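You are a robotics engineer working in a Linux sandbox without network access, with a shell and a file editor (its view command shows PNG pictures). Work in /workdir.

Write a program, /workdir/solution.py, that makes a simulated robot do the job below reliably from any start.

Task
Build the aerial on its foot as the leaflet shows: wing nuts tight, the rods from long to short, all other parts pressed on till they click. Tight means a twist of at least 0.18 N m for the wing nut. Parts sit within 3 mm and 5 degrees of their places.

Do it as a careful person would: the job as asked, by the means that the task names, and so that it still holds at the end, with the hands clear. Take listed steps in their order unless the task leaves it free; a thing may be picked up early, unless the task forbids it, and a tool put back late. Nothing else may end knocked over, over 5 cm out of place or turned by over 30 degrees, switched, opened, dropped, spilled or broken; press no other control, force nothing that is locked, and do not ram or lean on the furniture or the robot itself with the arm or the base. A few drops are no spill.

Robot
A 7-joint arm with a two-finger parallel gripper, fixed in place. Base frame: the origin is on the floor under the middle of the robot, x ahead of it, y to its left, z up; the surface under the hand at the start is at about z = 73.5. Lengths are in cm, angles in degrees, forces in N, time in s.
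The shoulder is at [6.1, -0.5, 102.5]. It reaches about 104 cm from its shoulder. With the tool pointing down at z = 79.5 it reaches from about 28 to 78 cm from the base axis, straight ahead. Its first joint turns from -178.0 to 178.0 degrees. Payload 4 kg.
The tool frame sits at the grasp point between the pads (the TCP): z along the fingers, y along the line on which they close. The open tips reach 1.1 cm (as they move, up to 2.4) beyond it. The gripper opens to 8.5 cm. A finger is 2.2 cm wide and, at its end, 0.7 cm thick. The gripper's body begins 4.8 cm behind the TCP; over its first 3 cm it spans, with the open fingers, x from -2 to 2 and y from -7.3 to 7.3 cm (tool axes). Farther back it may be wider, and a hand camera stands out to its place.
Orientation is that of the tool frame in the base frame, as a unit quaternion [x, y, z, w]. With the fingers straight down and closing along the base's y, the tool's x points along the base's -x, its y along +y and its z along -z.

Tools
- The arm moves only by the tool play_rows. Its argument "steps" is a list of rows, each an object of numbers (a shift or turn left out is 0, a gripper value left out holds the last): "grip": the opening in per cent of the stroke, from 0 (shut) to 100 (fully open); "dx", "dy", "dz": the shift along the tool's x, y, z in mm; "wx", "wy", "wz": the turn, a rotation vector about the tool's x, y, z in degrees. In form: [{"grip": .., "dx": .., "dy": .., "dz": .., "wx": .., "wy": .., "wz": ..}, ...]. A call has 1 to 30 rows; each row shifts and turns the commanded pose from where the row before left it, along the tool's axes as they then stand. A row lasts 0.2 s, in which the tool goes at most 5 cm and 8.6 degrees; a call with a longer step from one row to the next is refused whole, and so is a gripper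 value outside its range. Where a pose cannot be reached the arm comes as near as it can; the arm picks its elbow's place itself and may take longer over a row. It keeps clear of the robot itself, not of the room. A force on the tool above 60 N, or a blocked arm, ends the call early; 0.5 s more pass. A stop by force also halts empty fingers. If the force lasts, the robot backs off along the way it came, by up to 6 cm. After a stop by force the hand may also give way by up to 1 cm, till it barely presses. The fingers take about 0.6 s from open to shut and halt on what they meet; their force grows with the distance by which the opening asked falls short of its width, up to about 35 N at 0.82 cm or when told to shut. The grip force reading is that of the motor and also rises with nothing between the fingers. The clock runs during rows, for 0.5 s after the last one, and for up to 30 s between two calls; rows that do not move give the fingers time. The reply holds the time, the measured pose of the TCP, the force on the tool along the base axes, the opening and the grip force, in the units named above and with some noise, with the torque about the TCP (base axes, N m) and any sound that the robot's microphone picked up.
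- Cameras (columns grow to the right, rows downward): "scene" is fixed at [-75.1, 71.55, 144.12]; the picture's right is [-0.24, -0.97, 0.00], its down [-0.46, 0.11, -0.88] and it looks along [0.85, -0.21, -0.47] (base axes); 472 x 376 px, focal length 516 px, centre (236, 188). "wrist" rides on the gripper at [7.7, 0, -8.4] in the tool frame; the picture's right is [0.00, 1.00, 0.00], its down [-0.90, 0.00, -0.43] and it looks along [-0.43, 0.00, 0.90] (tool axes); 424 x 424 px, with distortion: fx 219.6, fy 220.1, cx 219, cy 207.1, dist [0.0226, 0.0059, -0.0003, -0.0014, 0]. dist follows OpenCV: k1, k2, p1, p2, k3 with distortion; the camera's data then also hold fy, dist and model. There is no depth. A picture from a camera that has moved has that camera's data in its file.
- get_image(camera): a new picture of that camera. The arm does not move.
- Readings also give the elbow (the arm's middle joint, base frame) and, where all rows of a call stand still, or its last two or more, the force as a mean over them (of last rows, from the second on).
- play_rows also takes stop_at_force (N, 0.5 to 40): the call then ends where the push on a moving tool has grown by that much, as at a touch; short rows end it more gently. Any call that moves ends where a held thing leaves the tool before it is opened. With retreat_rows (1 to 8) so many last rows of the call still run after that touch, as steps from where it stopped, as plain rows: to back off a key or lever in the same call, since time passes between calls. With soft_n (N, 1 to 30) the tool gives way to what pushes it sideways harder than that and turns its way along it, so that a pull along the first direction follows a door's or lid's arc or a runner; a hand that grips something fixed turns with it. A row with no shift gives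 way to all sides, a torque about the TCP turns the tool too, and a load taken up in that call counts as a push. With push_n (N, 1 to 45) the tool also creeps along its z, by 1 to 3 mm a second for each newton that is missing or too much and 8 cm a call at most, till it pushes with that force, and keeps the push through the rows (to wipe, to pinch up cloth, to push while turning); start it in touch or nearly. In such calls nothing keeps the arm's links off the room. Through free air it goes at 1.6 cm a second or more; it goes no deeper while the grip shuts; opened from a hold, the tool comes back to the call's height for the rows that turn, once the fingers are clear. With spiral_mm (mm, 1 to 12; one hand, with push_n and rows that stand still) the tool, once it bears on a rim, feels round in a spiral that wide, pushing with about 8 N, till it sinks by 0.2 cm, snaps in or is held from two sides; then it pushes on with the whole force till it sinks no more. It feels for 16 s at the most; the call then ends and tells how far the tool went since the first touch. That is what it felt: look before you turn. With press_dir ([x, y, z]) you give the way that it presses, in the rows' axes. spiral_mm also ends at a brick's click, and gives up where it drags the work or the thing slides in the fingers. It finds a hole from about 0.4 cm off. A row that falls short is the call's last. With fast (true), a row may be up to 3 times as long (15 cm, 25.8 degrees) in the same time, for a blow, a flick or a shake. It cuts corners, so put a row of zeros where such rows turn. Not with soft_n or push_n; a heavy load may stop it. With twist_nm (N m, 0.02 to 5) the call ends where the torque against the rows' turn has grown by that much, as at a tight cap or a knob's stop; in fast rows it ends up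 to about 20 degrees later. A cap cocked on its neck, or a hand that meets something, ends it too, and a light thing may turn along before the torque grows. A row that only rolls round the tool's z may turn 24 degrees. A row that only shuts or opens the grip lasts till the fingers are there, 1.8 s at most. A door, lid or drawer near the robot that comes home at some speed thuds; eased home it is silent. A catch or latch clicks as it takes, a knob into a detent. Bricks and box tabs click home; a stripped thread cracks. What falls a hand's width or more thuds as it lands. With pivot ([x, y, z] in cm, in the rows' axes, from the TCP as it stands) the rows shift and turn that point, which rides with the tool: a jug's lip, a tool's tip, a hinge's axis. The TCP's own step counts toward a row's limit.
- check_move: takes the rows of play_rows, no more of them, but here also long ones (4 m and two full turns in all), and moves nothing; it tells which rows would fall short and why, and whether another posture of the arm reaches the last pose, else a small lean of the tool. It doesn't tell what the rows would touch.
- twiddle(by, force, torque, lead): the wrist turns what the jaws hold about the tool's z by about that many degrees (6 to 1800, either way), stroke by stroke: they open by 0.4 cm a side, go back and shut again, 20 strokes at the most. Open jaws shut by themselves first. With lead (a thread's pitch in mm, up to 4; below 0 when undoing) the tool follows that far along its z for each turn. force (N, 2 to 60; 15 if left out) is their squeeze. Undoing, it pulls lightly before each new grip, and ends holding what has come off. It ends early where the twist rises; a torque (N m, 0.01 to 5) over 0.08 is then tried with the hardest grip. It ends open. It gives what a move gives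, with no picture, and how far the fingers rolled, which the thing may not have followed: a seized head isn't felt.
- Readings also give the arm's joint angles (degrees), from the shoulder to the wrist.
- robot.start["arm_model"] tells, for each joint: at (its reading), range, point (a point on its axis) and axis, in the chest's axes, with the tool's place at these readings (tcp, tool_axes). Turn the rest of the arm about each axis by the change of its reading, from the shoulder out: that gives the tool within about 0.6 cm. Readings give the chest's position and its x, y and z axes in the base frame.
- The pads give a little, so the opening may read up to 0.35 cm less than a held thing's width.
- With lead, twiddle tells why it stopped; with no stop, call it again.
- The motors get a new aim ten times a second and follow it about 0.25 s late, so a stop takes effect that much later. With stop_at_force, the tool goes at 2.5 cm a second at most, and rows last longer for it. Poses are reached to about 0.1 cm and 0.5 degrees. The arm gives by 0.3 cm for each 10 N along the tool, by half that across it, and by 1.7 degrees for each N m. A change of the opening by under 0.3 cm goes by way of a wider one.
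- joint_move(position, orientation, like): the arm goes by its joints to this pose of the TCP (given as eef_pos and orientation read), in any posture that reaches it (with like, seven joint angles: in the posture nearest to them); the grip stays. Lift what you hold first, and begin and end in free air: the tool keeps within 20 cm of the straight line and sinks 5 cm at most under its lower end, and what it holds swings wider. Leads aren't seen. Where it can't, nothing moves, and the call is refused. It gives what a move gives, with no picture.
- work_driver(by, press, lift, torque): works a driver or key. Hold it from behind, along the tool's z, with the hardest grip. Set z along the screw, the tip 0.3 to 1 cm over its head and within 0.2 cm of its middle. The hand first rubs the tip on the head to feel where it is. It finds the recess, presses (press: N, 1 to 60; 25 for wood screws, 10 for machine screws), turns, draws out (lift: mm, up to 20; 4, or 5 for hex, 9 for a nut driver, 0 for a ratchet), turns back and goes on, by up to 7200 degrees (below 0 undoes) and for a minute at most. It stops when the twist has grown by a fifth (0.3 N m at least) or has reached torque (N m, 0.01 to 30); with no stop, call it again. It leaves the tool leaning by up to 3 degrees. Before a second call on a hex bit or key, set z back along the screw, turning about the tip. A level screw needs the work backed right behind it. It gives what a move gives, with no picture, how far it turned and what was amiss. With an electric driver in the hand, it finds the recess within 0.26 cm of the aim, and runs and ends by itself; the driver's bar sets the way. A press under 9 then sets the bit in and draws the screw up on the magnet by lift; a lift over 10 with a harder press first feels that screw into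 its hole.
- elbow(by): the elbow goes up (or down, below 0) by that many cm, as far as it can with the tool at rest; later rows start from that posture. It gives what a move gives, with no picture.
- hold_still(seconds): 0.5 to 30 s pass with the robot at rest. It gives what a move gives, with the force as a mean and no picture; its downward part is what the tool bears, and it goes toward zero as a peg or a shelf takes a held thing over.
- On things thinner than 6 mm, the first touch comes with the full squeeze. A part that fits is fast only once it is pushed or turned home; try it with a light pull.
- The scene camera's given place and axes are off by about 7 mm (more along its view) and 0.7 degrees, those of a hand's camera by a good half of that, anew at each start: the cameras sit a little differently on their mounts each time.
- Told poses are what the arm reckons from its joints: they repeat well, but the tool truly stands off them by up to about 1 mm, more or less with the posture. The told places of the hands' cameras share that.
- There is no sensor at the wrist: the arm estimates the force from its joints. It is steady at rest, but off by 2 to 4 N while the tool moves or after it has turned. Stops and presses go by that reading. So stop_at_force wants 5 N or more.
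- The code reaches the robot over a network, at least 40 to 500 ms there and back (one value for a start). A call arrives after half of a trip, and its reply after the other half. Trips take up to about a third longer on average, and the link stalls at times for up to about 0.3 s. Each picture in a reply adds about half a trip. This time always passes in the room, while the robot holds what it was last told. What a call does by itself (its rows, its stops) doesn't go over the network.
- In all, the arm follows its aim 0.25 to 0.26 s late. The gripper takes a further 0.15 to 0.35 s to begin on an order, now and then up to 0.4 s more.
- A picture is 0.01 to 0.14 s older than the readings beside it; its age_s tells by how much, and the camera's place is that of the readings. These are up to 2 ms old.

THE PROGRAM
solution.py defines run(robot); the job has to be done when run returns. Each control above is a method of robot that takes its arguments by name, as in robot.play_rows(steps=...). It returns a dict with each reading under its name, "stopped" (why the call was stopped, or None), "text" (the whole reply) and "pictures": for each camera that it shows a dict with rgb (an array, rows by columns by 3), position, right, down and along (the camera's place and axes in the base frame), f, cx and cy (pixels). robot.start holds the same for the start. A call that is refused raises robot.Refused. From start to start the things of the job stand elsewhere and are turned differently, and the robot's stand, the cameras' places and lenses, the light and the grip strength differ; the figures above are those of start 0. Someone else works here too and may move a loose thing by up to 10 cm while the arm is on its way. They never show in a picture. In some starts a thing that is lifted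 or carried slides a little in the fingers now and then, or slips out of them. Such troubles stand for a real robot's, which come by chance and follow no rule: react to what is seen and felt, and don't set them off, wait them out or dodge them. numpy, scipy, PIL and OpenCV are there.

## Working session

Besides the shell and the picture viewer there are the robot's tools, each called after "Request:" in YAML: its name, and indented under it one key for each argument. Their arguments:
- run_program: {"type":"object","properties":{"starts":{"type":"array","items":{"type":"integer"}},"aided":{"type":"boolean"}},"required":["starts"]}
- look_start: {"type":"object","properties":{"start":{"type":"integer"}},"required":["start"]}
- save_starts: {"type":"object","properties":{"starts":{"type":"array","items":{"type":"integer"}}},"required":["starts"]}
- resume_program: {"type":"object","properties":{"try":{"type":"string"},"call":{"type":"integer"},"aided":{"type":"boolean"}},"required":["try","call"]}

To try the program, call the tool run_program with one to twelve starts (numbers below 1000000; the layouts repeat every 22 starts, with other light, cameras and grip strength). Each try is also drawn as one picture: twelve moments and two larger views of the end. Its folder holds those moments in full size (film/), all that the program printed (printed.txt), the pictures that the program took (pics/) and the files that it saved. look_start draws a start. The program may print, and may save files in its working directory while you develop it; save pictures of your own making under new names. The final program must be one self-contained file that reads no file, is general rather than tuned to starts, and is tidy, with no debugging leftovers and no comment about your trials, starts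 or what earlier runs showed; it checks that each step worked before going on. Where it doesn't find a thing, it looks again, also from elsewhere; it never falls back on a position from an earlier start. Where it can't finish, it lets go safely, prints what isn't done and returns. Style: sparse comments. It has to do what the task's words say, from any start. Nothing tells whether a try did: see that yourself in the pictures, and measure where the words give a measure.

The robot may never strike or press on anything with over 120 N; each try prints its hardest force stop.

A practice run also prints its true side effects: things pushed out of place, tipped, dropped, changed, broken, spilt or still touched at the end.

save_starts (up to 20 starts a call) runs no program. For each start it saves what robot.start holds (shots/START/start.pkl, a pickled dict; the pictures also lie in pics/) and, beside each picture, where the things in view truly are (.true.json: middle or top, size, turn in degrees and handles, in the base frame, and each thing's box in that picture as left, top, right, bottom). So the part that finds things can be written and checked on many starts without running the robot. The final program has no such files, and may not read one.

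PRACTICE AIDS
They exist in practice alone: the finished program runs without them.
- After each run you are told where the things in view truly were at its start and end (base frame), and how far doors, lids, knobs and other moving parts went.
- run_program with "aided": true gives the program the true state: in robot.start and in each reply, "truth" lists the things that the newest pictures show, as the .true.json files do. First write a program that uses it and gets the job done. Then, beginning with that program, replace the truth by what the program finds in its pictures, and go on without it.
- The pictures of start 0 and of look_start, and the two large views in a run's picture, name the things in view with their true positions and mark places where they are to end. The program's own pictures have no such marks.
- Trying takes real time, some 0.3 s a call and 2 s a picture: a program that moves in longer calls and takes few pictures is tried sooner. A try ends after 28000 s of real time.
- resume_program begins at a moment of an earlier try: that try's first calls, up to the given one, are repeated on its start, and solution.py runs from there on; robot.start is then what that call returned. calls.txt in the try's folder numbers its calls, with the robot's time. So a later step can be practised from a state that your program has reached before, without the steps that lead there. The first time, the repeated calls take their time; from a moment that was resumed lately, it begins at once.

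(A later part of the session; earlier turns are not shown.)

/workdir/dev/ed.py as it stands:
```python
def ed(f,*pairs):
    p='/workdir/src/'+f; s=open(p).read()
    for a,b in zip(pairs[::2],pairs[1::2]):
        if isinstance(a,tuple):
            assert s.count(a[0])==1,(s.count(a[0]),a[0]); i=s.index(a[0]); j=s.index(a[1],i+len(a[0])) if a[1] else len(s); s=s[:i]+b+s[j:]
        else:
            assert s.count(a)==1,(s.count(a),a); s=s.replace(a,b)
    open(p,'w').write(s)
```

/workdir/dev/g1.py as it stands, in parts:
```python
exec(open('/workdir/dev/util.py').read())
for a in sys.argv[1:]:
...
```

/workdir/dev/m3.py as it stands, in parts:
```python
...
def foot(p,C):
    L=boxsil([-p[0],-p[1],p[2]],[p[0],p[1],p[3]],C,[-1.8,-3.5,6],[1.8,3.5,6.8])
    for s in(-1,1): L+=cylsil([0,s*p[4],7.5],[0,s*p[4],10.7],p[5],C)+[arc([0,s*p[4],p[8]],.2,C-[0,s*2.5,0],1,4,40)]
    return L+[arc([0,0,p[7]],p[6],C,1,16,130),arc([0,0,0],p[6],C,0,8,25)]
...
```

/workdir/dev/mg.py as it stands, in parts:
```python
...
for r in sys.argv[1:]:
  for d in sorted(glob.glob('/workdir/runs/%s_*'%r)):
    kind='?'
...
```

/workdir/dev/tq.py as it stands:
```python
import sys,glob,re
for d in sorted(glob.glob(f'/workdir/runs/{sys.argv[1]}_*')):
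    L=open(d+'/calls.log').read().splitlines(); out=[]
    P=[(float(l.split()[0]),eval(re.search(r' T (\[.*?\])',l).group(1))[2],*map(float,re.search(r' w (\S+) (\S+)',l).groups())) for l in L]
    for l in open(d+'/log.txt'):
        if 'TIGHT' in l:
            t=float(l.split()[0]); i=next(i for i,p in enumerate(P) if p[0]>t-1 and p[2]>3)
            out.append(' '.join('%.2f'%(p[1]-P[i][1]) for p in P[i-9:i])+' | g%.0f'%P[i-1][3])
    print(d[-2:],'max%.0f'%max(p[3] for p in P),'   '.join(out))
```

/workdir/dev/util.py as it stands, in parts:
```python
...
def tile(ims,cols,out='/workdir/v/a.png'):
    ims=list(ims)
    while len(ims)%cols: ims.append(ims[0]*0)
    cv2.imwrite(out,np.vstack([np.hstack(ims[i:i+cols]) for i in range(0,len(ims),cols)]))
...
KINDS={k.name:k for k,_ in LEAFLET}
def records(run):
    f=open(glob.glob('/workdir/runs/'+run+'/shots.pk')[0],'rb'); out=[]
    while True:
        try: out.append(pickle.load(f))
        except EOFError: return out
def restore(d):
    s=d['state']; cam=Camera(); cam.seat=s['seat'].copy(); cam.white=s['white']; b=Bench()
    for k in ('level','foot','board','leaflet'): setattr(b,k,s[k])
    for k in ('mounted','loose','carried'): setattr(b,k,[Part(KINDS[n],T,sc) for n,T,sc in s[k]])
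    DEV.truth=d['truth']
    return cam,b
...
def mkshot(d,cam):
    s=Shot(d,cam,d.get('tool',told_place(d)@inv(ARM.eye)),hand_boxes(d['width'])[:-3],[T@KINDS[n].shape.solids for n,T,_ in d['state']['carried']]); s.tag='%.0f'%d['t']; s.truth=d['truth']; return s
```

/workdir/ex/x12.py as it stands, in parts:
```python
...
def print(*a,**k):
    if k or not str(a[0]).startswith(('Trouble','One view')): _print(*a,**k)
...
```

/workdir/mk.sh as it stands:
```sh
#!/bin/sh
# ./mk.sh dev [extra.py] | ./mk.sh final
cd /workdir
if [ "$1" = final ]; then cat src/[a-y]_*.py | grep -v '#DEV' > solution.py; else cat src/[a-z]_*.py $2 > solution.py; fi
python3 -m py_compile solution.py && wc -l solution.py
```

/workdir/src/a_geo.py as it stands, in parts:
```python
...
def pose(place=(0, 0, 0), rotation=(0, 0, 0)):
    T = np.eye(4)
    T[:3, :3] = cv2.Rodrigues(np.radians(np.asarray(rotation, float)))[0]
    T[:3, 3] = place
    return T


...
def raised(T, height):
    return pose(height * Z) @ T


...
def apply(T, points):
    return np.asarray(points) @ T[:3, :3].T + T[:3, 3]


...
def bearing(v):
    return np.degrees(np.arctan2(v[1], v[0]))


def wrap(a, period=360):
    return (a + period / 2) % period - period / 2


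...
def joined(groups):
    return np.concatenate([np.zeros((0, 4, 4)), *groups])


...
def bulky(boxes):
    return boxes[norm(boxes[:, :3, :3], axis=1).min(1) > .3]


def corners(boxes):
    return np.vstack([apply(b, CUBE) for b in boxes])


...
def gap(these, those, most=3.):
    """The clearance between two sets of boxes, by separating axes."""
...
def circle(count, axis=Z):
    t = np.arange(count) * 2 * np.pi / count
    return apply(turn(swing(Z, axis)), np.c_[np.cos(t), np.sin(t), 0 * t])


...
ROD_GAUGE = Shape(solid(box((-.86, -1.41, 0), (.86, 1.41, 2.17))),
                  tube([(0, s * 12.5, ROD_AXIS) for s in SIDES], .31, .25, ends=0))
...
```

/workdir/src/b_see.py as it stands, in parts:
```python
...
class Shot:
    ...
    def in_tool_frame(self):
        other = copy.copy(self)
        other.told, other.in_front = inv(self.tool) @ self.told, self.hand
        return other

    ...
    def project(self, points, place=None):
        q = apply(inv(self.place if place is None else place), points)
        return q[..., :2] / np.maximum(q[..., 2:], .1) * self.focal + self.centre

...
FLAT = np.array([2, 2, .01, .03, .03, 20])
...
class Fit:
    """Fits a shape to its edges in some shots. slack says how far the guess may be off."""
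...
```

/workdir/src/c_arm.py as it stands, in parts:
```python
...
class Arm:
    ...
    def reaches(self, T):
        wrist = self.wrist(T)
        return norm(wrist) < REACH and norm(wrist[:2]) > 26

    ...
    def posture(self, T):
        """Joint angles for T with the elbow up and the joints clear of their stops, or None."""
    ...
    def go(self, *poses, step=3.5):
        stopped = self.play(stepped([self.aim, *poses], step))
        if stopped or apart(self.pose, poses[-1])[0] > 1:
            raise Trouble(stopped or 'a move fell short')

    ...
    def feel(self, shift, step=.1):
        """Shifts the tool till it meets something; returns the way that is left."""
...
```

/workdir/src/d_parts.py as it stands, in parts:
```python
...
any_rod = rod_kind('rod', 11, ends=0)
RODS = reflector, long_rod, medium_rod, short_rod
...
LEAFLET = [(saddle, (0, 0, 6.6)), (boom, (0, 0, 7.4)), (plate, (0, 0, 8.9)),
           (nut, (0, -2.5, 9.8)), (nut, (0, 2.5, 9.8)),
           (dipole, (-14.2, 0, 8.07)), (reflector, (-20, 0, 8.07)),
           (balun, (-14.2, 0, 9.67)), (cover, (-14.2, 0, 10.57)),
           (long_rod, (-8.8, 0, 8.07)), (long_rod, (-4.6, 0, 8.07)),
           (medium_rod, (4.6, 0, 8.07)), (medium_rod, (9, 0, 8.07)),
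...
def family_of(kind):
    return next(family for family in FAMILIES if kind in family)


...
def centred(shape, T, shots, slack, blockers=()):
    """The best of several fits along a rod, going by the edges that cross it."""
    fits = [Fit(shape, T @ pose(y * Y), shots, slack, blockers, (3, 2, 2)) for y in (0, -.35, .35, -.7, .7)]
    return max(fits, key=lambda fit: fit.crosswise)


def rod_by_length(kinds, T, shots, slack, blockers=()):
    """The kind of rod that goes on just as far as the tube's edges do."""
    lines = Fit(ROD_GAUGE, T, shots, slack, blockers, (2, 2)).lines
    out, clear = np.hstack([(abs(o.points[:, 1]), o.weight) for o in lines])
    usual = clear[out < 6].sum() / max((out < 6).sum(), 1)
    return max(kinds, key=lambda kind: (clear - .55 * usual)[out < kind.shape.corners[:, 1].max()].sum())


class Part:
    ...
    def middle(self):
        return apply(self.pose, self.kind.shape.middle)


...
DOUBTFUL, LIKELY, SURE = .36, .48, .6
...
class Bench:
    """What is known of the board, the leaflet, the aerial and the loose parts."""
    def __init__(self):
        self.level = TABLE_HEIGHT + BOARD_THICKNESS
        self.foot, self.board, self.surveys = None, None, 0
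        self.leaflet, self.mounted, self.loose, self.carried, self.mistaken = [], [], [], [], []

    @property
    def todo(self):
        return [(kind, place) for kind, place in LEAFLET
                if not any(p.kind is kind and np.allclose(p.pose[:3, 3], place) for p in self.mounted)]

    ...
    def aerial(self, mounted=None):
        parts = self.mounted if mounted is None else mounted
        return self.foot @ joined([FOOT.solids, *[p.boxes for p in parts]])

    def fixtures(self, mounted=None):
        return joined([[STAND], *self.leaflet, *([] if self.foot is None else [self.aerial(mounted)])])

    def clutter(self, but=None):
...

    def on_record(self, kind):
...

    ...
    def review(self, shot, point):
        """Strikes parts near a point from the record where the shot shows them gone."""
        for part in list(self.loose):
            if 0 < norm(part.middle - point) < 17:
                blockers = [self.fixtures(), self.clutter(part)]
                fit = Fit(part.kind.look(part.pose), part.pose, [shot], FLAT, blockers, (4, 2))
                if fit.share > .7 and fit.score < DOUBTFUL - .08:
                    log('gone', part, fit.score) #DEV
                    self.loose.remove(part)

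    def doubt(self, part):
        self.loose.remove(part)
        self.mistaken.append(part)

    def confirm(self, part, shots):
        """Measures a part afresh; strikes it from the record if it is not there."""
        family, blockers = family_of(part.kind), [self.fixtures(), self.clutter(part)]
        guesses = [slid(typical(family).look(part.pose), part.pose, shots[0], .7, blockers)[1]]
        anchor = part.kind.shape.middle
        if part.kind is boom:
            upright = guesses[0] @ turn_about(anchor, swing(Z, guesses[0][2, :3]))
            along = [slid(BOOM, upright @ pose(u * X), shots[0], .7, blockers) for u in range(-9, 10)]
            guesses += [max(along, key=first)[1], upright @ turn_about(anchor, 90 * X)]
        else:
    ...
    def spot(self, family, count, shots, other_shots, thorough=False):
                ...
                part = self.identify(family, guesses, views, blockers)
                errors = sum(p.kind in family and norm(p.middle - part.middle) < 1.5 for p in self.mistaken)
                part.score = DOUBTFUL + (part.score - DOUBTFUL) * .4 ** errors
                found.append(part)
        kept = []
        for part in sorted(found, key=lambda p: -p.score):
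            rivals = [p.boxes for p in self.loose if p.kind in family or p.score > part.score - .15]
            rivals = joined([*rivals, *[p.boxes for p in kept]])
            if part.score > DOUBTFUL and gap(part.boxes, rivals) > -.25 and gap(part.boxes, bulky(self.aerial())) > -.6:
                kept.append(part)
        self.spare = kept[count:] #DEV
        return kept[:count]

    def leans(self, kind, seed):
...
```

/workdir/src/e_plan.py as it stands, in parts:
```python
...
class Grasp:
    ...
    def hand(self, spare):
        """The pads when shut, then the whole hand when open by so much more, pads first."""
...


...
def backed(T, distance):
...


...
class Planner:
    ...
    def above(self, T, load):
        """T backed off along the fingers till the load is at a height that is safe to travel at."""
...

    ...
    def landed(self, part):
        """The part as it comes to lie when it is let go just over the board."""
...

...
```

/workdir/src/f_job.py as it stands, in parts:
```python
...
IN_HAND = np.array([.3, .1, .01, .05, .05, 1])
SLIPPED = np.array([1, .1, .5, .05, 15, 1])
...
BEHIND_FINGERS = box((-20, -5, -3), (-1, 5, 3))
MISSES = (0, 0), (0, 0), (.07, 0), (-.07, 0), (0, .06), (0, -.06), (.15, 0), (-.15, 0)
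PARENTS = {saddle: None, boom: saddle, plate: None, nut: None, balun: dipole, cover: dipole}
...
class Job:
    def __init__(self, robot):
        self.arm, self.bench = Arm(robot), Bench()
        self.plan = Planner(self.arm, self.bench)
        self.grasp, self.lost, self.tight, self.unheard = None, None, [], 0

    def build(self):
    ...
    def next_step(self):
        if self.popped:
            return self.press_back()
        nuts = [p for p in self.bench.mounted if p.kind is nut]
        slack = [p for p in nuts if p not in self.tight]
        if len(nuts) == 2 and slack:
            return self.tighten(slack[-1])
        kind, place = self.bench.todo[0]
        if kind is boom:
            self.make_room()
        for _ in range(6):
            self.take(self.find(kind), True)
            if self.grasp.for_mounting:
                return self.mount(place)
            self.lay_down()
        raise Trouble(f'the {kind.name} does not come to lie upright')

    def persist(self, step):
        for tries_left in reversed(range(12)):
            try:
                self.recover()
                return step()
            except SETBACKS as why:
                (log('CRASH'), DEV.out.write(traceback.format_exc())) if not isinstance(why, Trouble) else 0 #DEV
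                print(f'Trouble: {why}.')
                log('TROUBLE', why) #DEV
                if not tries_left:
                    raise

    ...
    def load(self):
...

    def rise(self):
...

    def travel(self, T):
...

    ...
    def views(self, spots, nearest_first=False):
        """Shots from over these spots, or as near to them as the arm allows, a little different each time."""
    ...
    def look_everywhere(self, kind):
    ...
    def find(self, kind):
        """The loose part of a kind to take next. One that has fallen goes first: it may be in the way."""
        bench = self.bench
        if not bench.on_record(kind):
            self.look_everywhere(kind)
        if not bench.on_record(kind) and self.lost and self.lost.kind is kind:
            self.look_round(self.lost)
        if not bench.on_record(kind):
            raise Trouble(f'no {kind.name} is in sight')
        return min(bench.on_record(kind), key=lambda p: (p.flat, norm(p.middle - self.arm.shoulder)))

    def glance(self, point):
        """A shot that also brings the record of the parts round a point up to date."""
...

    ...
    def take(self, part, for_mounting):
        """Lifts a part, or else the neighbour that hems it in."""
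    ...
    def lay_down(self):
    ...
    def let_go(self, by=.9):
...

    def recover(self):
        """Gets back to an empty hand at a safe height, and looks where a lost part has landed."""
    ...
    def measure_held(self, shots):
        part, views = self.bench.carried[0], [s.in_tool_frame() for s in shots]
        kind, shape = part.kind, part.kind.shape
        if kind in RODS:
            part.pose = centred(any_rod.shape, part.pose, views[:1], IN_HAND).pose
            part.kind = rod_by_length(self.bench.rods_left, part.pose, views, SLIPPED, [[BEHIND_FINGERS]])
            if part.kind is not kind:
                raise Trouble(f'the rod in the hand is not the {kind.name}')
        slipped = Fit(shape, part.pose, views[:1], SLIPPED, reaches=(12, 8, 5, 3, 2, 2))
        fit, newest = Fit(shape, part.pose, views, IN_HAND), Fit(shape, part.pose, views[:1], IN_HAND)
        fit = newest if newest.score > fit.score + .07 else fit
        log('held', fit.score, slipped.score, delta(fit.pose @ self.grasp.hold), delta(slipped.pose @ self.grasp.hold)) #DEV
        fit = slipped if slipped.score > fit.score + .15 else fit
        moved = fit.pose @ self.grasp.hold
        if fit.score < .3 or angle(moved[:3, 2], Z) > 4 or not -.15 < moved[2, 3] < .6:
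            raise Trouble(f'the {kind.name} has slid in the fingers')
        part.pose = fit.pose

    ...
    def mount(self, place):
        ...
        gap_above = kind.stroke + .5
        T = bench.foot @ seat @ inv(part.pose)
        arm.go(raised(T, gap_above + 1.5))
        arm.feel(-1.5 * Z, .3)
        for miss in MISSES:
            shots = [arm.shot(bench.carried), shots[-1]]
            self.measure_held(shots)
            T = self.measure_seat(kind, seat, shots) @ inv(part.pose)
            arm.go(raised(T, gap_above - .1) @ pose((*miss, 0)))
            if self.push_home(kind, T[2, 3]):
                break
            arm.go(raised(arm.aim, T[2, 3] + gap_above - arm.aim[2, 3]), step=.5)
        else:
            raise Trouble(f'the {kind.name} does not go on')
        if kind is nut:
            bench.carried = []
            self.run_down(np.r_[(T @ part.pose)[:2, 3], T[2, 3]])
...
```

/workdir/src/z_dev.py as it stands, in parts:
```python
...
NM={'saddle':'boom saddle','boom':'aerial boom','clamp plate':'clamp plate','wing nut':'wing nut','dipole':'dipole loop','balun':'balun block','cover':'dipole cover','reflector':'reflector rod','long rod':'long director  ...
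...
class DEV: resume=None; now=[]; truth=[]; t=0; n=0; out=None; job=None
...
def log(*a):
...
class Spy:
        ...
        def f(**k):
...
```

```bash
cd /workdir && cat dev/util.py | cut -c1-220; python3 dev/tq.py 036
```

```text
import pickle,os,sys,time
os.environ['OMP_NUM_THREADS']='1';os.environ['OPENBLAS_NUM_THREADS']='1'
import glob
for f in sorted(glob.glob('/workdir/src/[a-z]_*.py')): exec(compile(open(f).read(),f,'exec'))
np.set_printoptions(precision=3,suppress=True,linewidth=170)
def loadshots(run,cam):
    out=[]
    for d in pickle.load(open('/workdir/runs/'+run+'/shots.pkl','rb')):
        if d['rgb'].shape[0]!=424: continue
        T=pose(d['p']); T[:3,:3]=d['R']
        s=Shot(d,cam,T,hand_boxes(d['width'])[:-3]); s.tag=d['tag']; s.truth=d['truth']; s.tool=T; s.width=d['width']; out.append(s)
    return out
def tile(ims,cols,out='/workdir/v/a.png'):
    ims=list(ims)
    while len(ims)%cols: ims.append(ims[0]*0)
    cv2.imwrite(out,np.vstack([np.hstack(ims[i:i+cols]) for i in range(0,len(ims),cols)]))
def overlay(o,size=100,px=300,c=None,text='',more=()):
    s=o.shot; z=px/size
    if c is None: c=np.median(o.pixels,0) if len(o.pixels) else np.array([212,212])
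    c=np.clip(np.round(c).astype(int)-size//2,0,424-size)
    im=cv2.resize((255*(s.rgb[c[1]:c[1]+size,c[0]:c[0]+size,::-1].clip(0,255)/255)**.7).astype(np.uint8),(px,px),interpolation=cv2.INTER_CUBIC)
    for q in (o,*more):
      for p,w in zip((q.pixels-c+.5)*z-.5,q.support): cv2.circle(im,tuple(int(v) for v in p.round()),1,(0,255,0) if w>.45 else (255,0,255),-1)
    cv2.putText(im,text or s.tag,(3,14),0,.45,(0,255,255),1)
    return im
SH={'aerial foot':FOOT,'boom saddle':SADDLE,'aerial boom':BOOM,'clamp plate':PLATE,'wing nut':NUT,'dipole loop':DIPOLE,'balun block':BALUN,'dipole cover':COVER,'reflector rod':rod_shape(25),'long director rod':rod_shape(
def tpose(t):
    T=pose(t['centre'][:2]+[t['foot_top_z'][0]],t['yaw']*Z)
    return T@pose(1.07*X) if t['name']=='aerial boom' else T
def brief(T): return np.r_[T[:3,3],bearing(T[:3,0]),angle(T[:3,2],Z)].round(2).tolist()
def autocal(cam,S):
    T=[tpose(t) for s in S for t in s.truth if t['name']=='aerial foot'][0]
    cam.white=np.median(sample(S[0].rgb,S[0].project(apply(T,circle(40)*9))[None])[0],0)
    for rnd in range(2):
        fs=[Fit(FOOT,slid(FOOT,T,s,1.2)[1],[s],LEVEL) for s in S]
        T=calibrate(cam,T,[f.lines[0] for f in fs if f.score>.5])
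    return T
NM={'saddle':'boom saddle','boom':'aerial boom','clamp plate':'clamp plate','wing nut':'wing nut','dipole':'dipole loop','balun':'balun block','cover':'dipole cover','reflector':'reflector rod','long rod':'long director 
def judge(p,truth):
    c=[t for t in truth if t['name']==NM[p.kind.name]]
    if not c: return 99,0,0
    def ctr(t): return apply(p.pose,[-1.07*(p.kind is boom),0,t['size'][2]/2])
    t=min(c,key=lambda t:norm(ctr(t)-t['centre']))
    return round(float(norm(ctr(t)-t['centre'])),2),round(float(angle(p.pose[:3,2],Z))),t['tilt']

KINDS={k.name:k for k,_ in LEAFLET}
def records(run):
    f=open(glob.glob('/workdir/runs/'+run+'/shots.pk')[0],'rb'); out=[]
    while True:
        try: out.append(pickle.load(f))
        except EOFError: return out
def restore(d):
    s=d['state']; cam=Camera(); cam.seat=s['seat'].copy(); cam.white=s['white']; b=Bench()
    for k in ('level','foot','board','leaflet'): setattr(b,k,s[k])
    for k in ('mounted','loose','carried'): setattr(b,k,[Part(KINDS[n],T,sc) for n,T,sc in s[k]])
    DEV.truth=d['truth']
    return cam,b
class FakeRobot: start=pickle.load(open('/workdir/shots/0/start.pkl','rb'))
ARM=Arm(FakeRobot)
def mkshot(d,cam):
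    s=Shot(d,cam,d.get('tool',told_place(d)@inv(ARM.eye)),hand_boxes(d['width'])[:-3],[T@KINDS[n].shape.solids for n,T,_ in d['state']['carried']]); s.tag='%.0f'%d['t']; s.truth=d['truth']; return s
66 max28 0.03 0.11 0.22 0.09 0.30 0.48 0.40 0.53 0.52 | g15   0.17 0.33 0.27 0.32 0.35 0.42 0.14 0.33 0.36 | g15
67 max24 -0.15 0.00 0.09 0.21 0.18 0.22 0.50 0.56 0.45 | g15   0.12 0.25 0.17 0.30 0.35 0.20 0.47 0.44 0.54 | g16
68 max36 -0.03 0.07 -0.12 -0.13 0.16 0.25 0.27 0.48 0.22 | g17   0.58 0.51 0.57 0.53 0.68 0.15 -0.17 0.34 0.38 | g13
69 max32 0.16 0.17 0.09 0.18 0.10 0.24 0.26 0.53 0.46 | g16   0.10 0.23 0.18 0.30 -0.16 0.02 0.29 0.24 0.40 | g18
71 max34 -0.12 0.04 0.17 0.19 0.42 0.29 0.53 0.59 0.48 | g15   0.26 -0.11 0.12 0.16 0.15 0.19 0.19 0.32 0.35 | g16
72 max26 -0.05 0.11 -0.04 0.17 0.18 0.24 0.29 0.29 0.37 | g18   0.41 0.49 0.71 0.18 0.03 0.47 0.59 0.52 0.57 | g14
74 max34 0.05 0.08 0.18 0.20 0.24 0.44 0.45 0.40 0.53 | g18   0.43 0.43 0.46 -0.04 0.05 0.38 0.34 0.45 0.44 | g15
75 max30 0.19 0.05 0.12 0.25 0.22 0.35 0.33 0.49 0.40 | g16   0.33 0.36 0.49 0.55 -0.01 -0.04 0.24 0.46 0.52 | g15
76 max45 -0.11 0.11 0.02 0.07 0.10 0.20 0.22 0.33 0.43 | g16   -0.21 0.15 0.48 0.46 0.44 0.48 0.54 0.55 0.71 | g16
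81 max32 
83 max42 -0.37 -0.02 -0.09 -0.01 0.09 0.26 0.30 0.52 0.44 | g15   0.65 0.72 0.63 0.21 -0.21 0.06 0.36 0.33 0.59 | g13
85 max42 0.20 0.03 0.03 0.29 0.34 0.24 0.12 0.43 0.54 | g17   0.06 0.26 0.11 -0.28 -0.32 0.07 0.53 0.48 0.65 | g12
```

```bash
cd /workdir && cat > dev/v81.py <<'E'
exec(open('/workdir/dev/util.py').read())
R=records(sys.argv[1]); ims=[]
name=sys.argv[2]
for n in map(int,sys.argv[3:]):
    d=R[n]; cam,b=restore(d); s=mkshot(d,cam)
    T=[t for t in d['truth'] if t['name']==name and t['centre'][2]<84 or t['name']==name and t['centre'][2]>87]
    T=sorted(T,key=lambda t:-t['tilt'])
    c=s.project(np.array([T[0]['centre']]))[0] if T else np.array([212,260])
    c=np.clip(np.round(c).astype(int)-70,0,424-140)
    im=cv2.resize((255*(s.rgb[c[1]:c[1]+140,c[0]:c[0]+140,::-1].clip(0,255)/255)**.7).astype(np.uint8),(350,350),interpolation=cv2.INTER_CUBIC)
    cv2.putText(im,'%d t%.0f %s'%(n,d['t'],T[0]['centre'] if T else ''),(3,14),0,.45,(0,255,255),1); ims.append(im)
tile(ims,3)
E
python3 dev/v81.py 036_start81 'wing nut' 29 40 43 44 94 95
```

```text
(no output)
```

View /workdir/v/a.png

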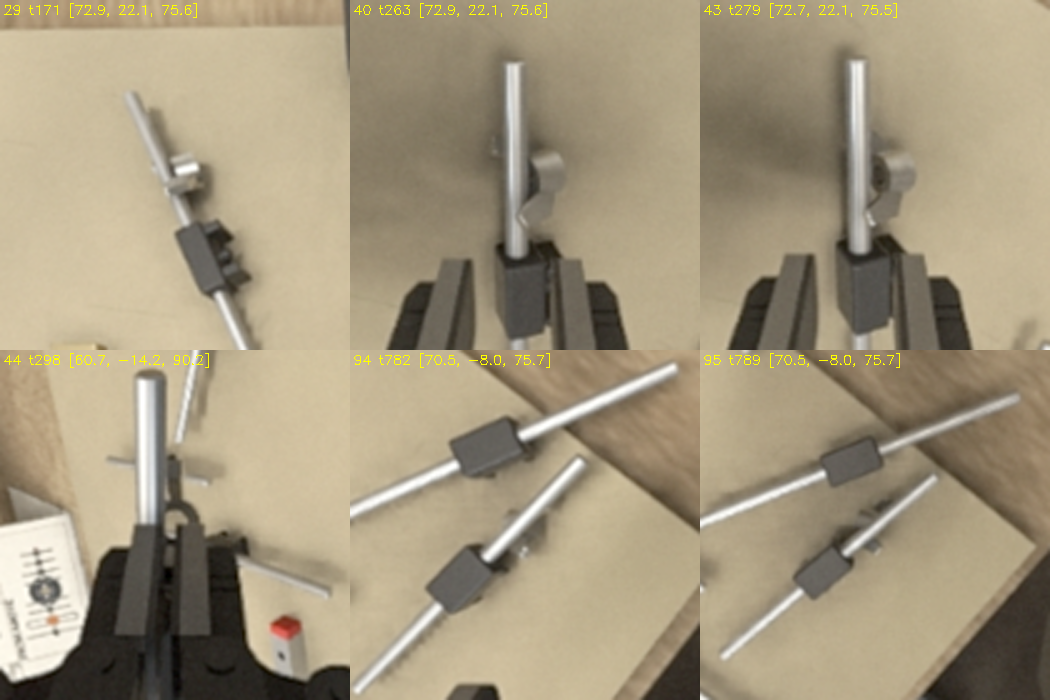

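```bash
cd /workdir && awk '$1>=280 && $1<=290' runs/036_start81/calls.log | cut -c1-150; cat ex/x12.py; grep -E -B3 -A4 "TROUBLE" runs/036_start83/log.txt | cut -c1-200; grep -c " rim " runs/03[56]_*/log.txt | tr '\n' ' ' | sed 's/runs.//g; s/.log.txt//g'
```

```text
280.9 play_rows 1   [69.9, 22.64, 79.72] F [-1.1, -1.8, 0.2] T [0.49, -0.15, 0.26] w 1.8 0.1 j [31, 54, 4, 76, 30, 36, 20]   
283.0 play_rows 7  {'stop_at_force': 7.5} [71.26, 22.12, 77.73] F [1.1, 1.1, 2.1] T [-0.43, -0.08, -0.07] w 1.84 1.3 j [30, 56, 5, 74, 30, 35, 20]   
286.3 play_rows 1 0.0  [71.29, 22.29, 78.32] F [-1.4, 0.2, 10.9] T [-0.13, -0.08, -0.22] w 0.52 28.8 j [30, 56, 5, 75, 30, 35, 20]   
287.9 play_rows 5   [64.05, 24.91, 92.05] F [1.1, 0.6, -1.9] T [-0.24, 0.05, -0.23] w 0.4 27.9 j [35, 40, 2, 80, 28, 48, 21]   
_hover,_next,_persist=Job.hover,Job.next_step,Job.persist
class H: done=set(); rng=None; kinds=None
def where(self,kind):
    F=inv(self.bench.foot); out=[]
    for t in DEV.truth:
        if t['name']==NM[kind.name]:
            c=apply(F,t['centre'])
            if all(norm(c-o[0])>.3 for o in out): out.append((c,t['tilt'],wrap(t['yaw']-bearing(self.bench.foot[:3,0]),180)))
    return ' '.join('(%.1f,%.1f,%.1f t%d y%d)'%(*c,t,y) for c,t,y in out[:3])
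def hover(self,T):
    b,arm=self.bench,self.arm
    if H.rng is None: H.rng=np.random.default_rng(int(abs(arm.camera.seat[0])*1e6))
    if b.carried and b.todo[0] not in H.done:
        H.done.add(b.todo[0]); kind=b.todo[0][0]
        if H.kinds is None or kind in H.kinds:
            share=H.rng.choice([0,.5,.8,.9,.95,1]); A=self.plan.above(b.foot@T,self.load)
            V=between(arm.pose,A,share); V[:2,3]+=H.rng.normal(0,.6,2)
            if share: self.travel(V if arm.posture(V) is not None else moved_to(A,V[:3,3]))
            arm.grip(arm.width+.6); log('DROP',kind.name,share,apply(inv(b.foot),arm.pose[:3,3])); raise Trouble('dropped')
    return _hover(self,T)
def persist(self,step,*a):
    try: return _persist(self,step,*a)
    except Trouble:
        if step.__name__!='next_step' or not self.bench.todo: raise
        e=self.bench.todo[0]; log('FAIL',e[0].name); log('AT',where(self,e[0]))
        if e[0] in (saddle,boom,plate,nut): raise
        for k,p in list(LEAFLET):
            if (k,p)==e or e[0] is dipole and k in (balun,cover): LEAFLET.remove((k,p))
Job.hover,Job.persist=hover,persist
_print=print
def print(*a,**k):
    if k or not str(a[0]).startswith(('Trouble','One view')): _print(*a,**k)
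H.kinds=(nut,dipole,balun,cover,*RODS)
H.done={LEAFLET[i] for i in (10,11,14)}
 663 #60 sits dipole 0.61 1.00 [-.00 .01 .00 .00 .00 -.37]
 663 #60 MOUNTED <dipole 1.00 (48.9,17.1) t0 e-0.04,-0.08,0.02 y-1>
 666 #61 confirm <reflec 0.61 (53.8,45.8) t0 e0.01,-0.03,-0.00 y0> <long r 0.64 (53.8,45.8) t0 e1.50,70.07,-0.01 y24>
 666 #61 TROUBLE the reflector is not where it was seen
 670 #62 search <reflec 0.50 (53.8,45.7) t0 e0.01,-0.07,-0.01 y-0>
 673 #63 confirm <reflec 0.50 (53.8,45.7) t0 e0.01,-0.07,-0.01 y-0> <reflec 0.61 (53.8,45.8) t0 e-0.02,-0.03,-0.01 y-0>
 676 #64 confirm <reflec 0.61 (53.8,45.8) t0 e-0.02,-0.03,-0.01 y-0> <reflec 0.62 (53.8,45.7) t0 e0.00,-0.06,-0.00 y-0>
 676 #64 take <reflec 0.62 (53.8,45.7) t0 e0.00,-0.06,-0.00 y-0> mount 1.80 4.20 0.00 [44 60 .60 48 -.70 72 -19]
--
 788 #87 take <long r 0.73 (45.6,-34.2) t0 e-0.06,-0.01,-0.01 y-0> mount 1.80 2.90 0.00 [-41 42 .60 87 -.50 51 41]
 798 #88 track 0.74 0.33 [-.05 -.03 -.00 -.00 -.00 -.19]
 798 #88 track 0.81 0.33 [.01 .01 -.00 -.00 .00 .04]
 800 #89 TROUBLE the rod in the hand is not the long rod
 816 #90 laid <medium 1.00 (49.7,32.6) t0 e13.28,56.87,-0.01 y15>
 820 #91 search <long r 0.57 (49.7,32.6) t0 e0.00,-0.04,-0.01 y-0>
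 822 #92 confirm <long r 0.57 (49.7,32.6) t0 e0.00,-0.04,-0.01 y-0> <long r 0.68 (49.7,32.6) t0 e-0.02,-0.04,-0.01 y-1>
 826 #93 confirm <long r 0.68 (49.7,32.6) t0 e-0.02,-0.04,-0.01 y-1> <long r 0.69 (49.7,32.6) t0 e-0.03,-0.05,-0.01 y-1>
035_start48:0 035_start51:0 035_start52:1 035_start55:0 035_start56:0 035_start57:0 035_start58:0 035_start60:0 035_start62:0 035_start64:0 035_start65:0 036_start66:0 036_start67:0 036_start68:1 036_start69:8 036_start71:0 036_start72:0 036_start74:0 036_start75:0 036_start76:0 036_start81:3 036_start83:0 036_start85:0 
```

```bash
cd /workdir && grep -E " rim " -B2 runs/036_start69/log.txt | cut -c1-130 | head -40; grep -E " rim " -B2 -A4 runs/036_start81/log.txt | cut -c1-130; cat > dev/v83.py <<'E'
exec(open('/workdir/dev/util.py').read())
R=records('036_start83'); ims=[]
for n in (61,88,89):
    d=R[n]; cam,b=restore(d); s=mkshot(d,cam); ims.append(s.rgb[...,::-1].clip(0,255).astype(np.uint8))
tile(ims,3)
E
python3 dev/v83.py
```

```text
 106 #18 held 0.86 0.84 [-.18 -.03 -.07 -.00 -.01 -.04] [-.19 -.03 -.02 -.00 -.79 -.01]
 106 #18 seat 0.86 [.00 .02 .00 -.00 -.00 .07]
 112 #18 rim 4.27 [0.0, -0.7, 0.5]
 113 #19 held 0.86 0.85 [-.18 -.03 -.07 -.00 -.03 -.06] [-.19 -.04 -.01 -.00 -.82 -.05]
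 113 #19 seat 0.85 [-.01 .01 -.00 .00 .00 .13]
 119 #19 rim 4.33 [1.0, 0.2, -0.8]
 120 #20 held 0.87 0.85 [-.18 -.03 -.07 -.00 -.04 -.03] [-.19 -.04 -.02 -.00 -.73 -.00]
 120 #20 seat 0.83 [-.00 .02 -.00 -.00 -.00 .09]
 125 #20 rim 4.32 [0.3, 0.8, -0.2]
 126 #21 held 0.86 0.85 [-.18 -.03 -.07 -.00 -.05 -.02] [-.19 -.03 -.02 -.00 -.77 .02]
 126 #21 seat 0.86 [-.00 .01 .00 -.00 .00 .05]
 133 #21 rim 4.33 [0.3, -0.4, 0.6]
 134 #22 held 0.87 0.85 [-.18 -.03 -.07 -.00 -.06 -.04] [-.19 -.03 -.02 -.00 -.73 -.00]
 134 #22 seat 0.84 [.01 .02 .00 -.00 -.00 -.00]
 139 #22 rim 4.33 [-0.4, -0.1, -0.3]
--
 345 #49 held 0.74 0.72 [-.10 -.04 -.07 -.00 -.00 .02] [-.17 -.03 .11 -.00 -1.37 -.15]
 345 #49 seat 0.81 [.14 .09 -.00 .00 .00 -.85]
 352 #49 rim 1.98 [-0.3, -1.2, 2.1]
 353 #50 held 0.74 0.72 [-.10 -.04 -.07 -.00 -.00 .04] [-.15 -.03 .04 -.00 -.77 -.07]
 353 #50 seat 0.82 [.14 .07 -.00 .00 -.00 -.80]
 359 #50 rim 2.00 [0.1, 1.2, 1.1]
 360 #51 held 0.74 0.72 [-.10 -.04 -.07 -.00 -.00 .06] [-.16 -.03 .07 -.00 -1.05 -.01]
 360 #51 seat 0.81 [.14 .07 -.00 .00 -.00 -.80]
 366 #51 rim 2.07 [0.2, -0.6, 0.0]
 363 #53 held 0.69 0.70 [-.16 .01 -.03 -.00 -.00 .03] [-.16 .01 .04 -.00 -.85 .03]
 363 #53 seat 0.82 [.13 .09 -.00 .00 .00 -.38]
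 369 #53 rim 1.97 [-0.3, -0.3, -0.1]
 370 #54 held 0.69 0.68 [-.16 .01 -.03 -.00 -.00 .02] [-.15 .01 .00 -.00 -.52 -.01]
 370 #54 seat 0.80 [.13 .08 -.00 .00 .00 -.47]
 375 #54 rim 2.00 [0.1, -0.2, 0.3]
 376 #55 held 0.70 0.68 [-.16 .00 -.03 -.00 -.01 -.00] [-.16 .01 .01 -.00 -.53 -.03]
 376 #55 seat 0.80 [.13 .08 -.00 .00 .00 -.38]
 382 #55 rim 1.98 [0.2, -1.1, -0.2]
 383 #56 held 0.69 0.68 [-.16 .00 -.03 -.00 -.01 .07] [-.16 .01 .00 -.00 -.42 .01]
 383 #56 seat 0.81 [.13 .08 .00 .00 .00 -.40]
 391 #56 down -0.02 [-1.7, 0.3, 3.4] 0
 394 #57 sits clamp plate 0.77 0.94 [.08 .02 -.00 -.00 .00 -.27]
```

View /workdir/v/a.png

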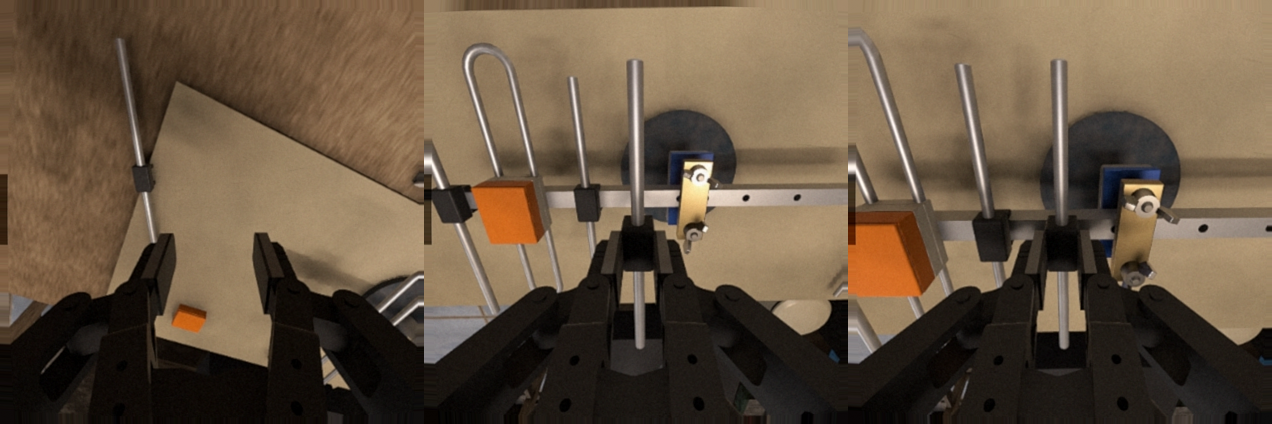

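```bash
cd /workdir && cat > dev/rl.py <<'E'
exec(open('/workdir/dev/util.py').read())
out=[]
for run in sorted(glob.glob('/workdir/runs/%s_*'%sys.argv[1])):
    R=records(os.path.basename(run))
    for l in open(run+'/log.txt'):
        w=l.split()
        if len(w)<4 or not w[1].startswith('#'): continue
        n=int(w[1][1:]); d=R[n]
        if (w[2]=='held' or 'rod in the hand' in l) and d['state']['carried'] and KINDS[d['state']['carried'][0][0]] in RODS:
            cam,b=restore(d); p=b.carried[0]; views=[mkshot(R[k],cam).in_tool_frame() for k in (n,n-1)]
            T=centred(any_rod.shape,p.pose,views[:1],IN_HAND).pose
            t=min((t for t in d['truth'] if 'rod' in t['name']),key=lambda t:norm(t['centre']-d['tool'][:3,3]))
            lines=Fit(ROD_GAUGE,T,views,SLIPPED,[[BEHIND_FINGERS]],(2,2)).lines; how='h'
        elif w[2]=='confirm' and w[3][1:] in('reflec','long','medium','short'):
            cam,b=restore(d); c=np.array(eval(l[l.index('('):l.index(')')+1]))
            P=[p for p in b.loose if p.kind in RODS]
            if not P: continue
            p=min(P,key=lambda p:norm(p.middle[:2]-c)); ts=[t for t in d['truth'] if 'rod' in t['name'] and norm(t['centre']-p.middle)<.8]
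            if not ts: continue
            t=ts[0]; views=[mkshot(d,cam)]; bl=[b.fixtures(),b.clutter(p)]
            T=centred(any_rod.shape,p.pose,views,FLAT,bl).pose
            lines=Fit(ROD_GAUGE,T,views,FLAT,bl,(2,2)).lines; how='c'
        else: continue
        prof=[]
        for o in lines:
            t_=np.arange(-4,4.1,.5); line=o.pixels[:,None]+t_[:,None]*o.normals[:,None]
            prof.append((o.points,o.weight,o.support,o.offset,o.pixels,o.normals))
        out.append((run[-7:],n,how,t['name'],prof))
pickle.dump(out,open('/tmp/rl_%s.pk'%sys.argv[1],'wb')); print(len(out))
E
(timeout 500 python3 dev/rl.py 035 & timeout 500 python3 dev/rl.py 036; wait)
cat > dev/rl2.py <<'E'
import pickle,numpy as np
np.set_printoptions(precision=2,suppress=True,linewidth=200)
D=sum((pickle.load(open('/tmp/rl_%s.pk'%r,'rb')) for r in('035','036')),[])
L={'reflector rod':12.46,'long director rod':8.96,'medium director rod':7.71,'short director rod':6.46}
def ev(name,f,show=0):
    M={'h':[],'c':[]}
    for run,n,how,t,prof in D:
        out=np.hstack([abs(p[0][:,1]) for p in prof]); w=np.hstack([p[1] for p in prof]); s=np.hstack([p[2] for p in prof])
        v=f(out,w,s); m=[]
        for k,l in L.items():
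            if k!=t:
                sel=(out<max(l,L[t]))&(out>=min(l,L[t])); m.append(v[sel].mean()*(1 if l<L[t] else -1) if sel.any() else 0)
        M[how].append((round(float(min(m)),2),run,n,t[:4]))
        if show and min(m)<show: print(run,n,how,t[:4],''.join('%d'%min(9,10*w[(out>=a)&(out<a+.5)].mean()) if ((out>=a)&(out<a+.5)).any() else '.' for a in np.arange(1.5,12.5,.5)))
    for h in M: a=np.array([m[0] for m in M[h]]); print(name,h,len(a),'err',(a<=0).sum(),np.percentile(a,[0,1,3,10,50]))
ev('now',lambda o,w,s:w-.55*w[o<6].mean(),.06)
ev('.45',lambda o,w,s:w-.45*w[o<6].mean())
ev('.35',lambda o,w,s:w-.35*w[o<6].mean())
ev('s.35',lambda o,w,s:s-.35*s[o<6].mean())
ev('s.25',lambda o,w,s:s-.25*s[o<6].mean())
E
python3 dev/rl2.py
```

```text
341
349
start58 93 h medi ..4664446424200000....
start65 61 c refl 9999999899888965344493
start72 96 h long ..8767888877652000....
start83 61 c refl 9999999999998857444444
start83 89 h long ..666666876566000.....
now h 176 err 1 [-0.02  0.06  0.14  0.22  0.39]
now c 514 err 1 [-0.04  0.13  0.19  0.24  0.39]
.45 h 176 err 0 [0.03 0.1  0.15 0.23 0.36]
.45 c 514 err 0 [0.02 0.11 0.15 0.23 0.36]
.35 h 176 err 1 [-0.05  0.08  0.1   0.18  0.29]
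.35 c 514 err 3 [-0.06  0.03  0.07  0.13  0.28]
s.35 h 176 err 0 [0.03 0.05 0.09 0.13 0.25]
s.35 c 514 err 2 [-0.02  0.05  0.09  0.14  0.25]
s.25 h 176 err 2 [-0.02  0.01  0.05  0.08  0.17]
s.25 c 514 err 16 [-0.1  -0.03  0.    0.07  0.17]
```

```bash
cd /workdir && sed -i 's/Fit(ROD_GAUGE,T,views,SLIPPED/Fit(ROD_GAUGE,T,views,IN_HAND/' dev/rl.py && (timeout 500 python3 dev/rl.py 035 & timeout 500 python3 dev/rl.py 036; wait); python3 dev/rl2.py; for f in runs/02[0-9]_*/log.txt runs/03[0-9]_*/log.txt; do awk -v f=$f '/ rim /{n++} /MOUNTED/{if(n>1) printf "%s:%s:%d ", substr(f,6,11), $4, n; n=0}' $f; done
```

```text
341
349
start58 93 h medi .645325564231000000...
start65 61 c refl 9999999899888965344493
start72 96 h long .68778887777652000....
start74 96 h long .47755654434343000....
start83 61 c refl 9999999999998857444444
now h 176 err 1 [0.   0.05 0.18 0.22 0.39]
now c 514 err 1 [-0.04  0.13  0.19  0.24  0.39]
.45 h 176 err 0 [0.05 0.12 0.19 0.25 0.37]
.45 c 514 err 0 [0.02 0.11 0.15 0.23 0.36]
.35 h 176 err 0 [0.07 0.11 0.14 0.19 0.29]
.35 c 514 err 3 [-0.06  0.03  0.07  0.13  0.28]
s.35 h 176 err 3 [-0.03 -0.01  0.07  0.11  0.24]
s.35 c 514 err 2 [-0.02  0.05  0.09  0.14  0.25]
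s.25 h 176 err 0 [0.01 0.02 0.04 0.08 0.17]
s.25 c 514 err 16 [-0.1  -0.03  0.    0.07  0.17]
025_start19:<saddle:6 027_start1/:<clamp:5 036_start69:<saddle:5 036_start69:<clamp:3 036_start81:<clamp:3 
```

```bash
cd /workdir && python3 - <<'E'
exec(open('dev/ed.py').read())
ed('d_parts.py',"clear - .55 * usual","clear - .45 * usual",
"""        self.leaflet, self.mounted, self.loose, self.carried, self.mistaken = [], [], [], [], []
""","""        self.leaflet, self.mounted, self.loose, self.carried = [], [], [], []
        self.vanished, self.mistaken = [], []
""",
"""                    log('gone', part, fit.score) #DEV
                    self.loose.remove(part)
""","""                    log('gone', part, fit.score) #DEV
                    self.loose.remove(part)
                    self.vanished.append(part)
""",
"""        self.mistaken.append(part)

""","""        self.mistaken.append(part)

    def hider(self, kind):
        \"\"\"The loose part nearest to where a missing one was or seemed to be; those traces are then used up.\"\"\"
        traces = joined([p.boxes for p in self.vanished + self.mistaken if p.kind in family_of(kind)])
        part = min(self.loose, key=lambda p: gap(p.boxes, traces) + p.flat)
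        for record in (self.vanished, self.mistaken):
            record[:] = [p for p in record if gap(part.boxes, p.boxes) > 2.5]
        return part

""",
"""            if part.score > DOUBTFUL and gap(part.boxes, rivals) > -.25 and gap(part.boxes, bulky(self.aerial())) > -.6:
                kept.append(part)
        self.spare = kept[count:] #DEV
        return kept[:count]
""","""            if part.score > DOUBTFUL and gap(part.boxes, rivals) > -.25 and not self.in_aerial(part):
                kept.append(part)
        self.spare = kept[count:] #DEV
        return kept[:count]

    def in_aerial(self, part):
        twins = [apply(self.foot, p.middle) for p in self.mounted if p.kind in family_of(part.kind)]
        return any(norm(part.middle - twin) < 1.3 for twin in twins) or gap(part.boxes, bulky(self.aerial())) < -.6
""")
ed('f_job.py',"part.pose, views, SLIPPED, [[BEHIND_FINGERS]])","part.pose, views, IN_HAND, [[BEHIND_FINGERS]])",
"MISSES = (0, 0), (0, 0), (.07, 0), (-.07, 0), (0, .06), (0, -.06), (.15, 0), (-.15, 0)","MISSES = [0 * Z, 0 * Z, *-.07 * circle(4), *-.13 * circle(8)]",
"pose((*miss, 0))","pose(miss)",
"reversed(range(12))","reversed(range(20))",
"""        self.grasp, self.lost, self.tight, self.unheard = None, None, [], 0
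""","""        self.grasp, self.lost, self.tight = None, None, []
        self.unheard = self.searches = 0
""",
"""            self.take(self.find(kind), True)
""","""            self.take(self.find(kind), True)
            self.searches = 0
""",
"""        bench = self.bench
        if not bench.on_record(kind):
            self.look_everywhere(kind)
""","""        bench = self.bench
        if not bench.on_record(kind) and self.searches > 1 and bench.loose:
            self.take(bench.hider(kind), False)
            self.lay_down()
        if not bench.on_record(kind):
            self.searches += 1
            self.look_everywhere(kind)
""")
E
cat > ex/x13.py <<'E'
_make_room,_persist=Job.make_room,Job.persist
class H: done=False
def where(self,kind):
    F=inv(self.bench.foot); out=[]
    for t in DEV.truth:
        if t['name']==NM[kind.name]:
            c=apply(F,t['centre'])
            if all(norm(c-o[0])>.3 for o in out): out.append((c,t['tilt'],wrap(t['yaw']-bearing(self.bench.foot[:3,0]),180)))
    return ' '.join('(%.1f,%.1f,%.1f t%d y%d)'%(*c,t,y) for c,t,y in out[:3])
def pile(self,top,under,rng):
    b,arm=self.bench,self.arm
    self.take(top,False); g=self.grasp; k=b.carried[0].kind
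    for _ in range(200):
        reach=k.shape.corners[:,1].max()
        at=under.middle+(under.pose[:3,1]*rng.uniform(-4,4) if under.kind.lines else 0)
        P=pose((*at[:2],corners(under.boxes)[:,2].max()+.3),rng.uniform(0,360)*Z)@pose((rng.normal(0,.4),rng.uniform(0,.7*reach),0))
        q=Part(k,P); T=P@g.hold
        if arm.reaches(backed(T,5)) and arm.posture(T) is not None and arm.posture(self.plan.above(T,self.load)) is not None and gap(joined([q.boxes,T@g.hand(1)]),joined([b.fixtures(),b.clutter(under)]))>.3: break
    else:
        self.lay_down(); return
    self.travel(self.plan.above(T,self.load)); arm.go(raised(T,2)); arm.feel(-2*Z,.4); self.let_go(); self.rise()
    log('PILE',k.name,'on',under.kind.name)
    b.loose.append(self.plan.landed(q)); self.glance(at+.1); log('AT',where(self,k),'|',where(self,under.kind))
def make_room(self):
    _make_room(self)
    if H.done: return
    H.done=True; b=self.bench; rng=np.random.default_rng(int(abs(self.arm.camera.seat[0])*1e6))
    rods=[p for p in b.loose if p.kind in (long_rod,medium_rod,short_rod)]; rng.shuffle(rods)
    unders=b.on_record(nut)+b.on_record(plate)+b.on_record(balun)+[b.on_record(rng.choice([cover,reflector,dipole]))[0]]
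    for top,under in zip(rods,unders):
        try:
            self.recover()
            if top in b.loose: pile(self,top,under,rng)
        except Trouble as why: log('nopile',why)
    self.recover()
def persist(self,step,*a):
    try: return _persist(self,step,*a)
    except Trouble:
        if step.__name__!='next_step' or not self.bench.todo: raise
        e=self.bench.todo[0]; log('FAIL',e[0].name); log('AT',where(self,e[0]))
        if e[0] in (saddle,boom,plate,nut): raise
        for k,p in list(LEAFLET):
            if (k,p)==e or e[0] is dipole and k in (balun,cover): LEAFLET.remove((k,p))
Job.make_room,Job.persist=make_room,persist
_print=print
def print(*a,**k):
    if k or not str(a[0]).startswith(('Trouble','One view')): _print(*a,**k)
E
./mk.sh dev ex/x13.py
```

```text
2224 solution.py
```

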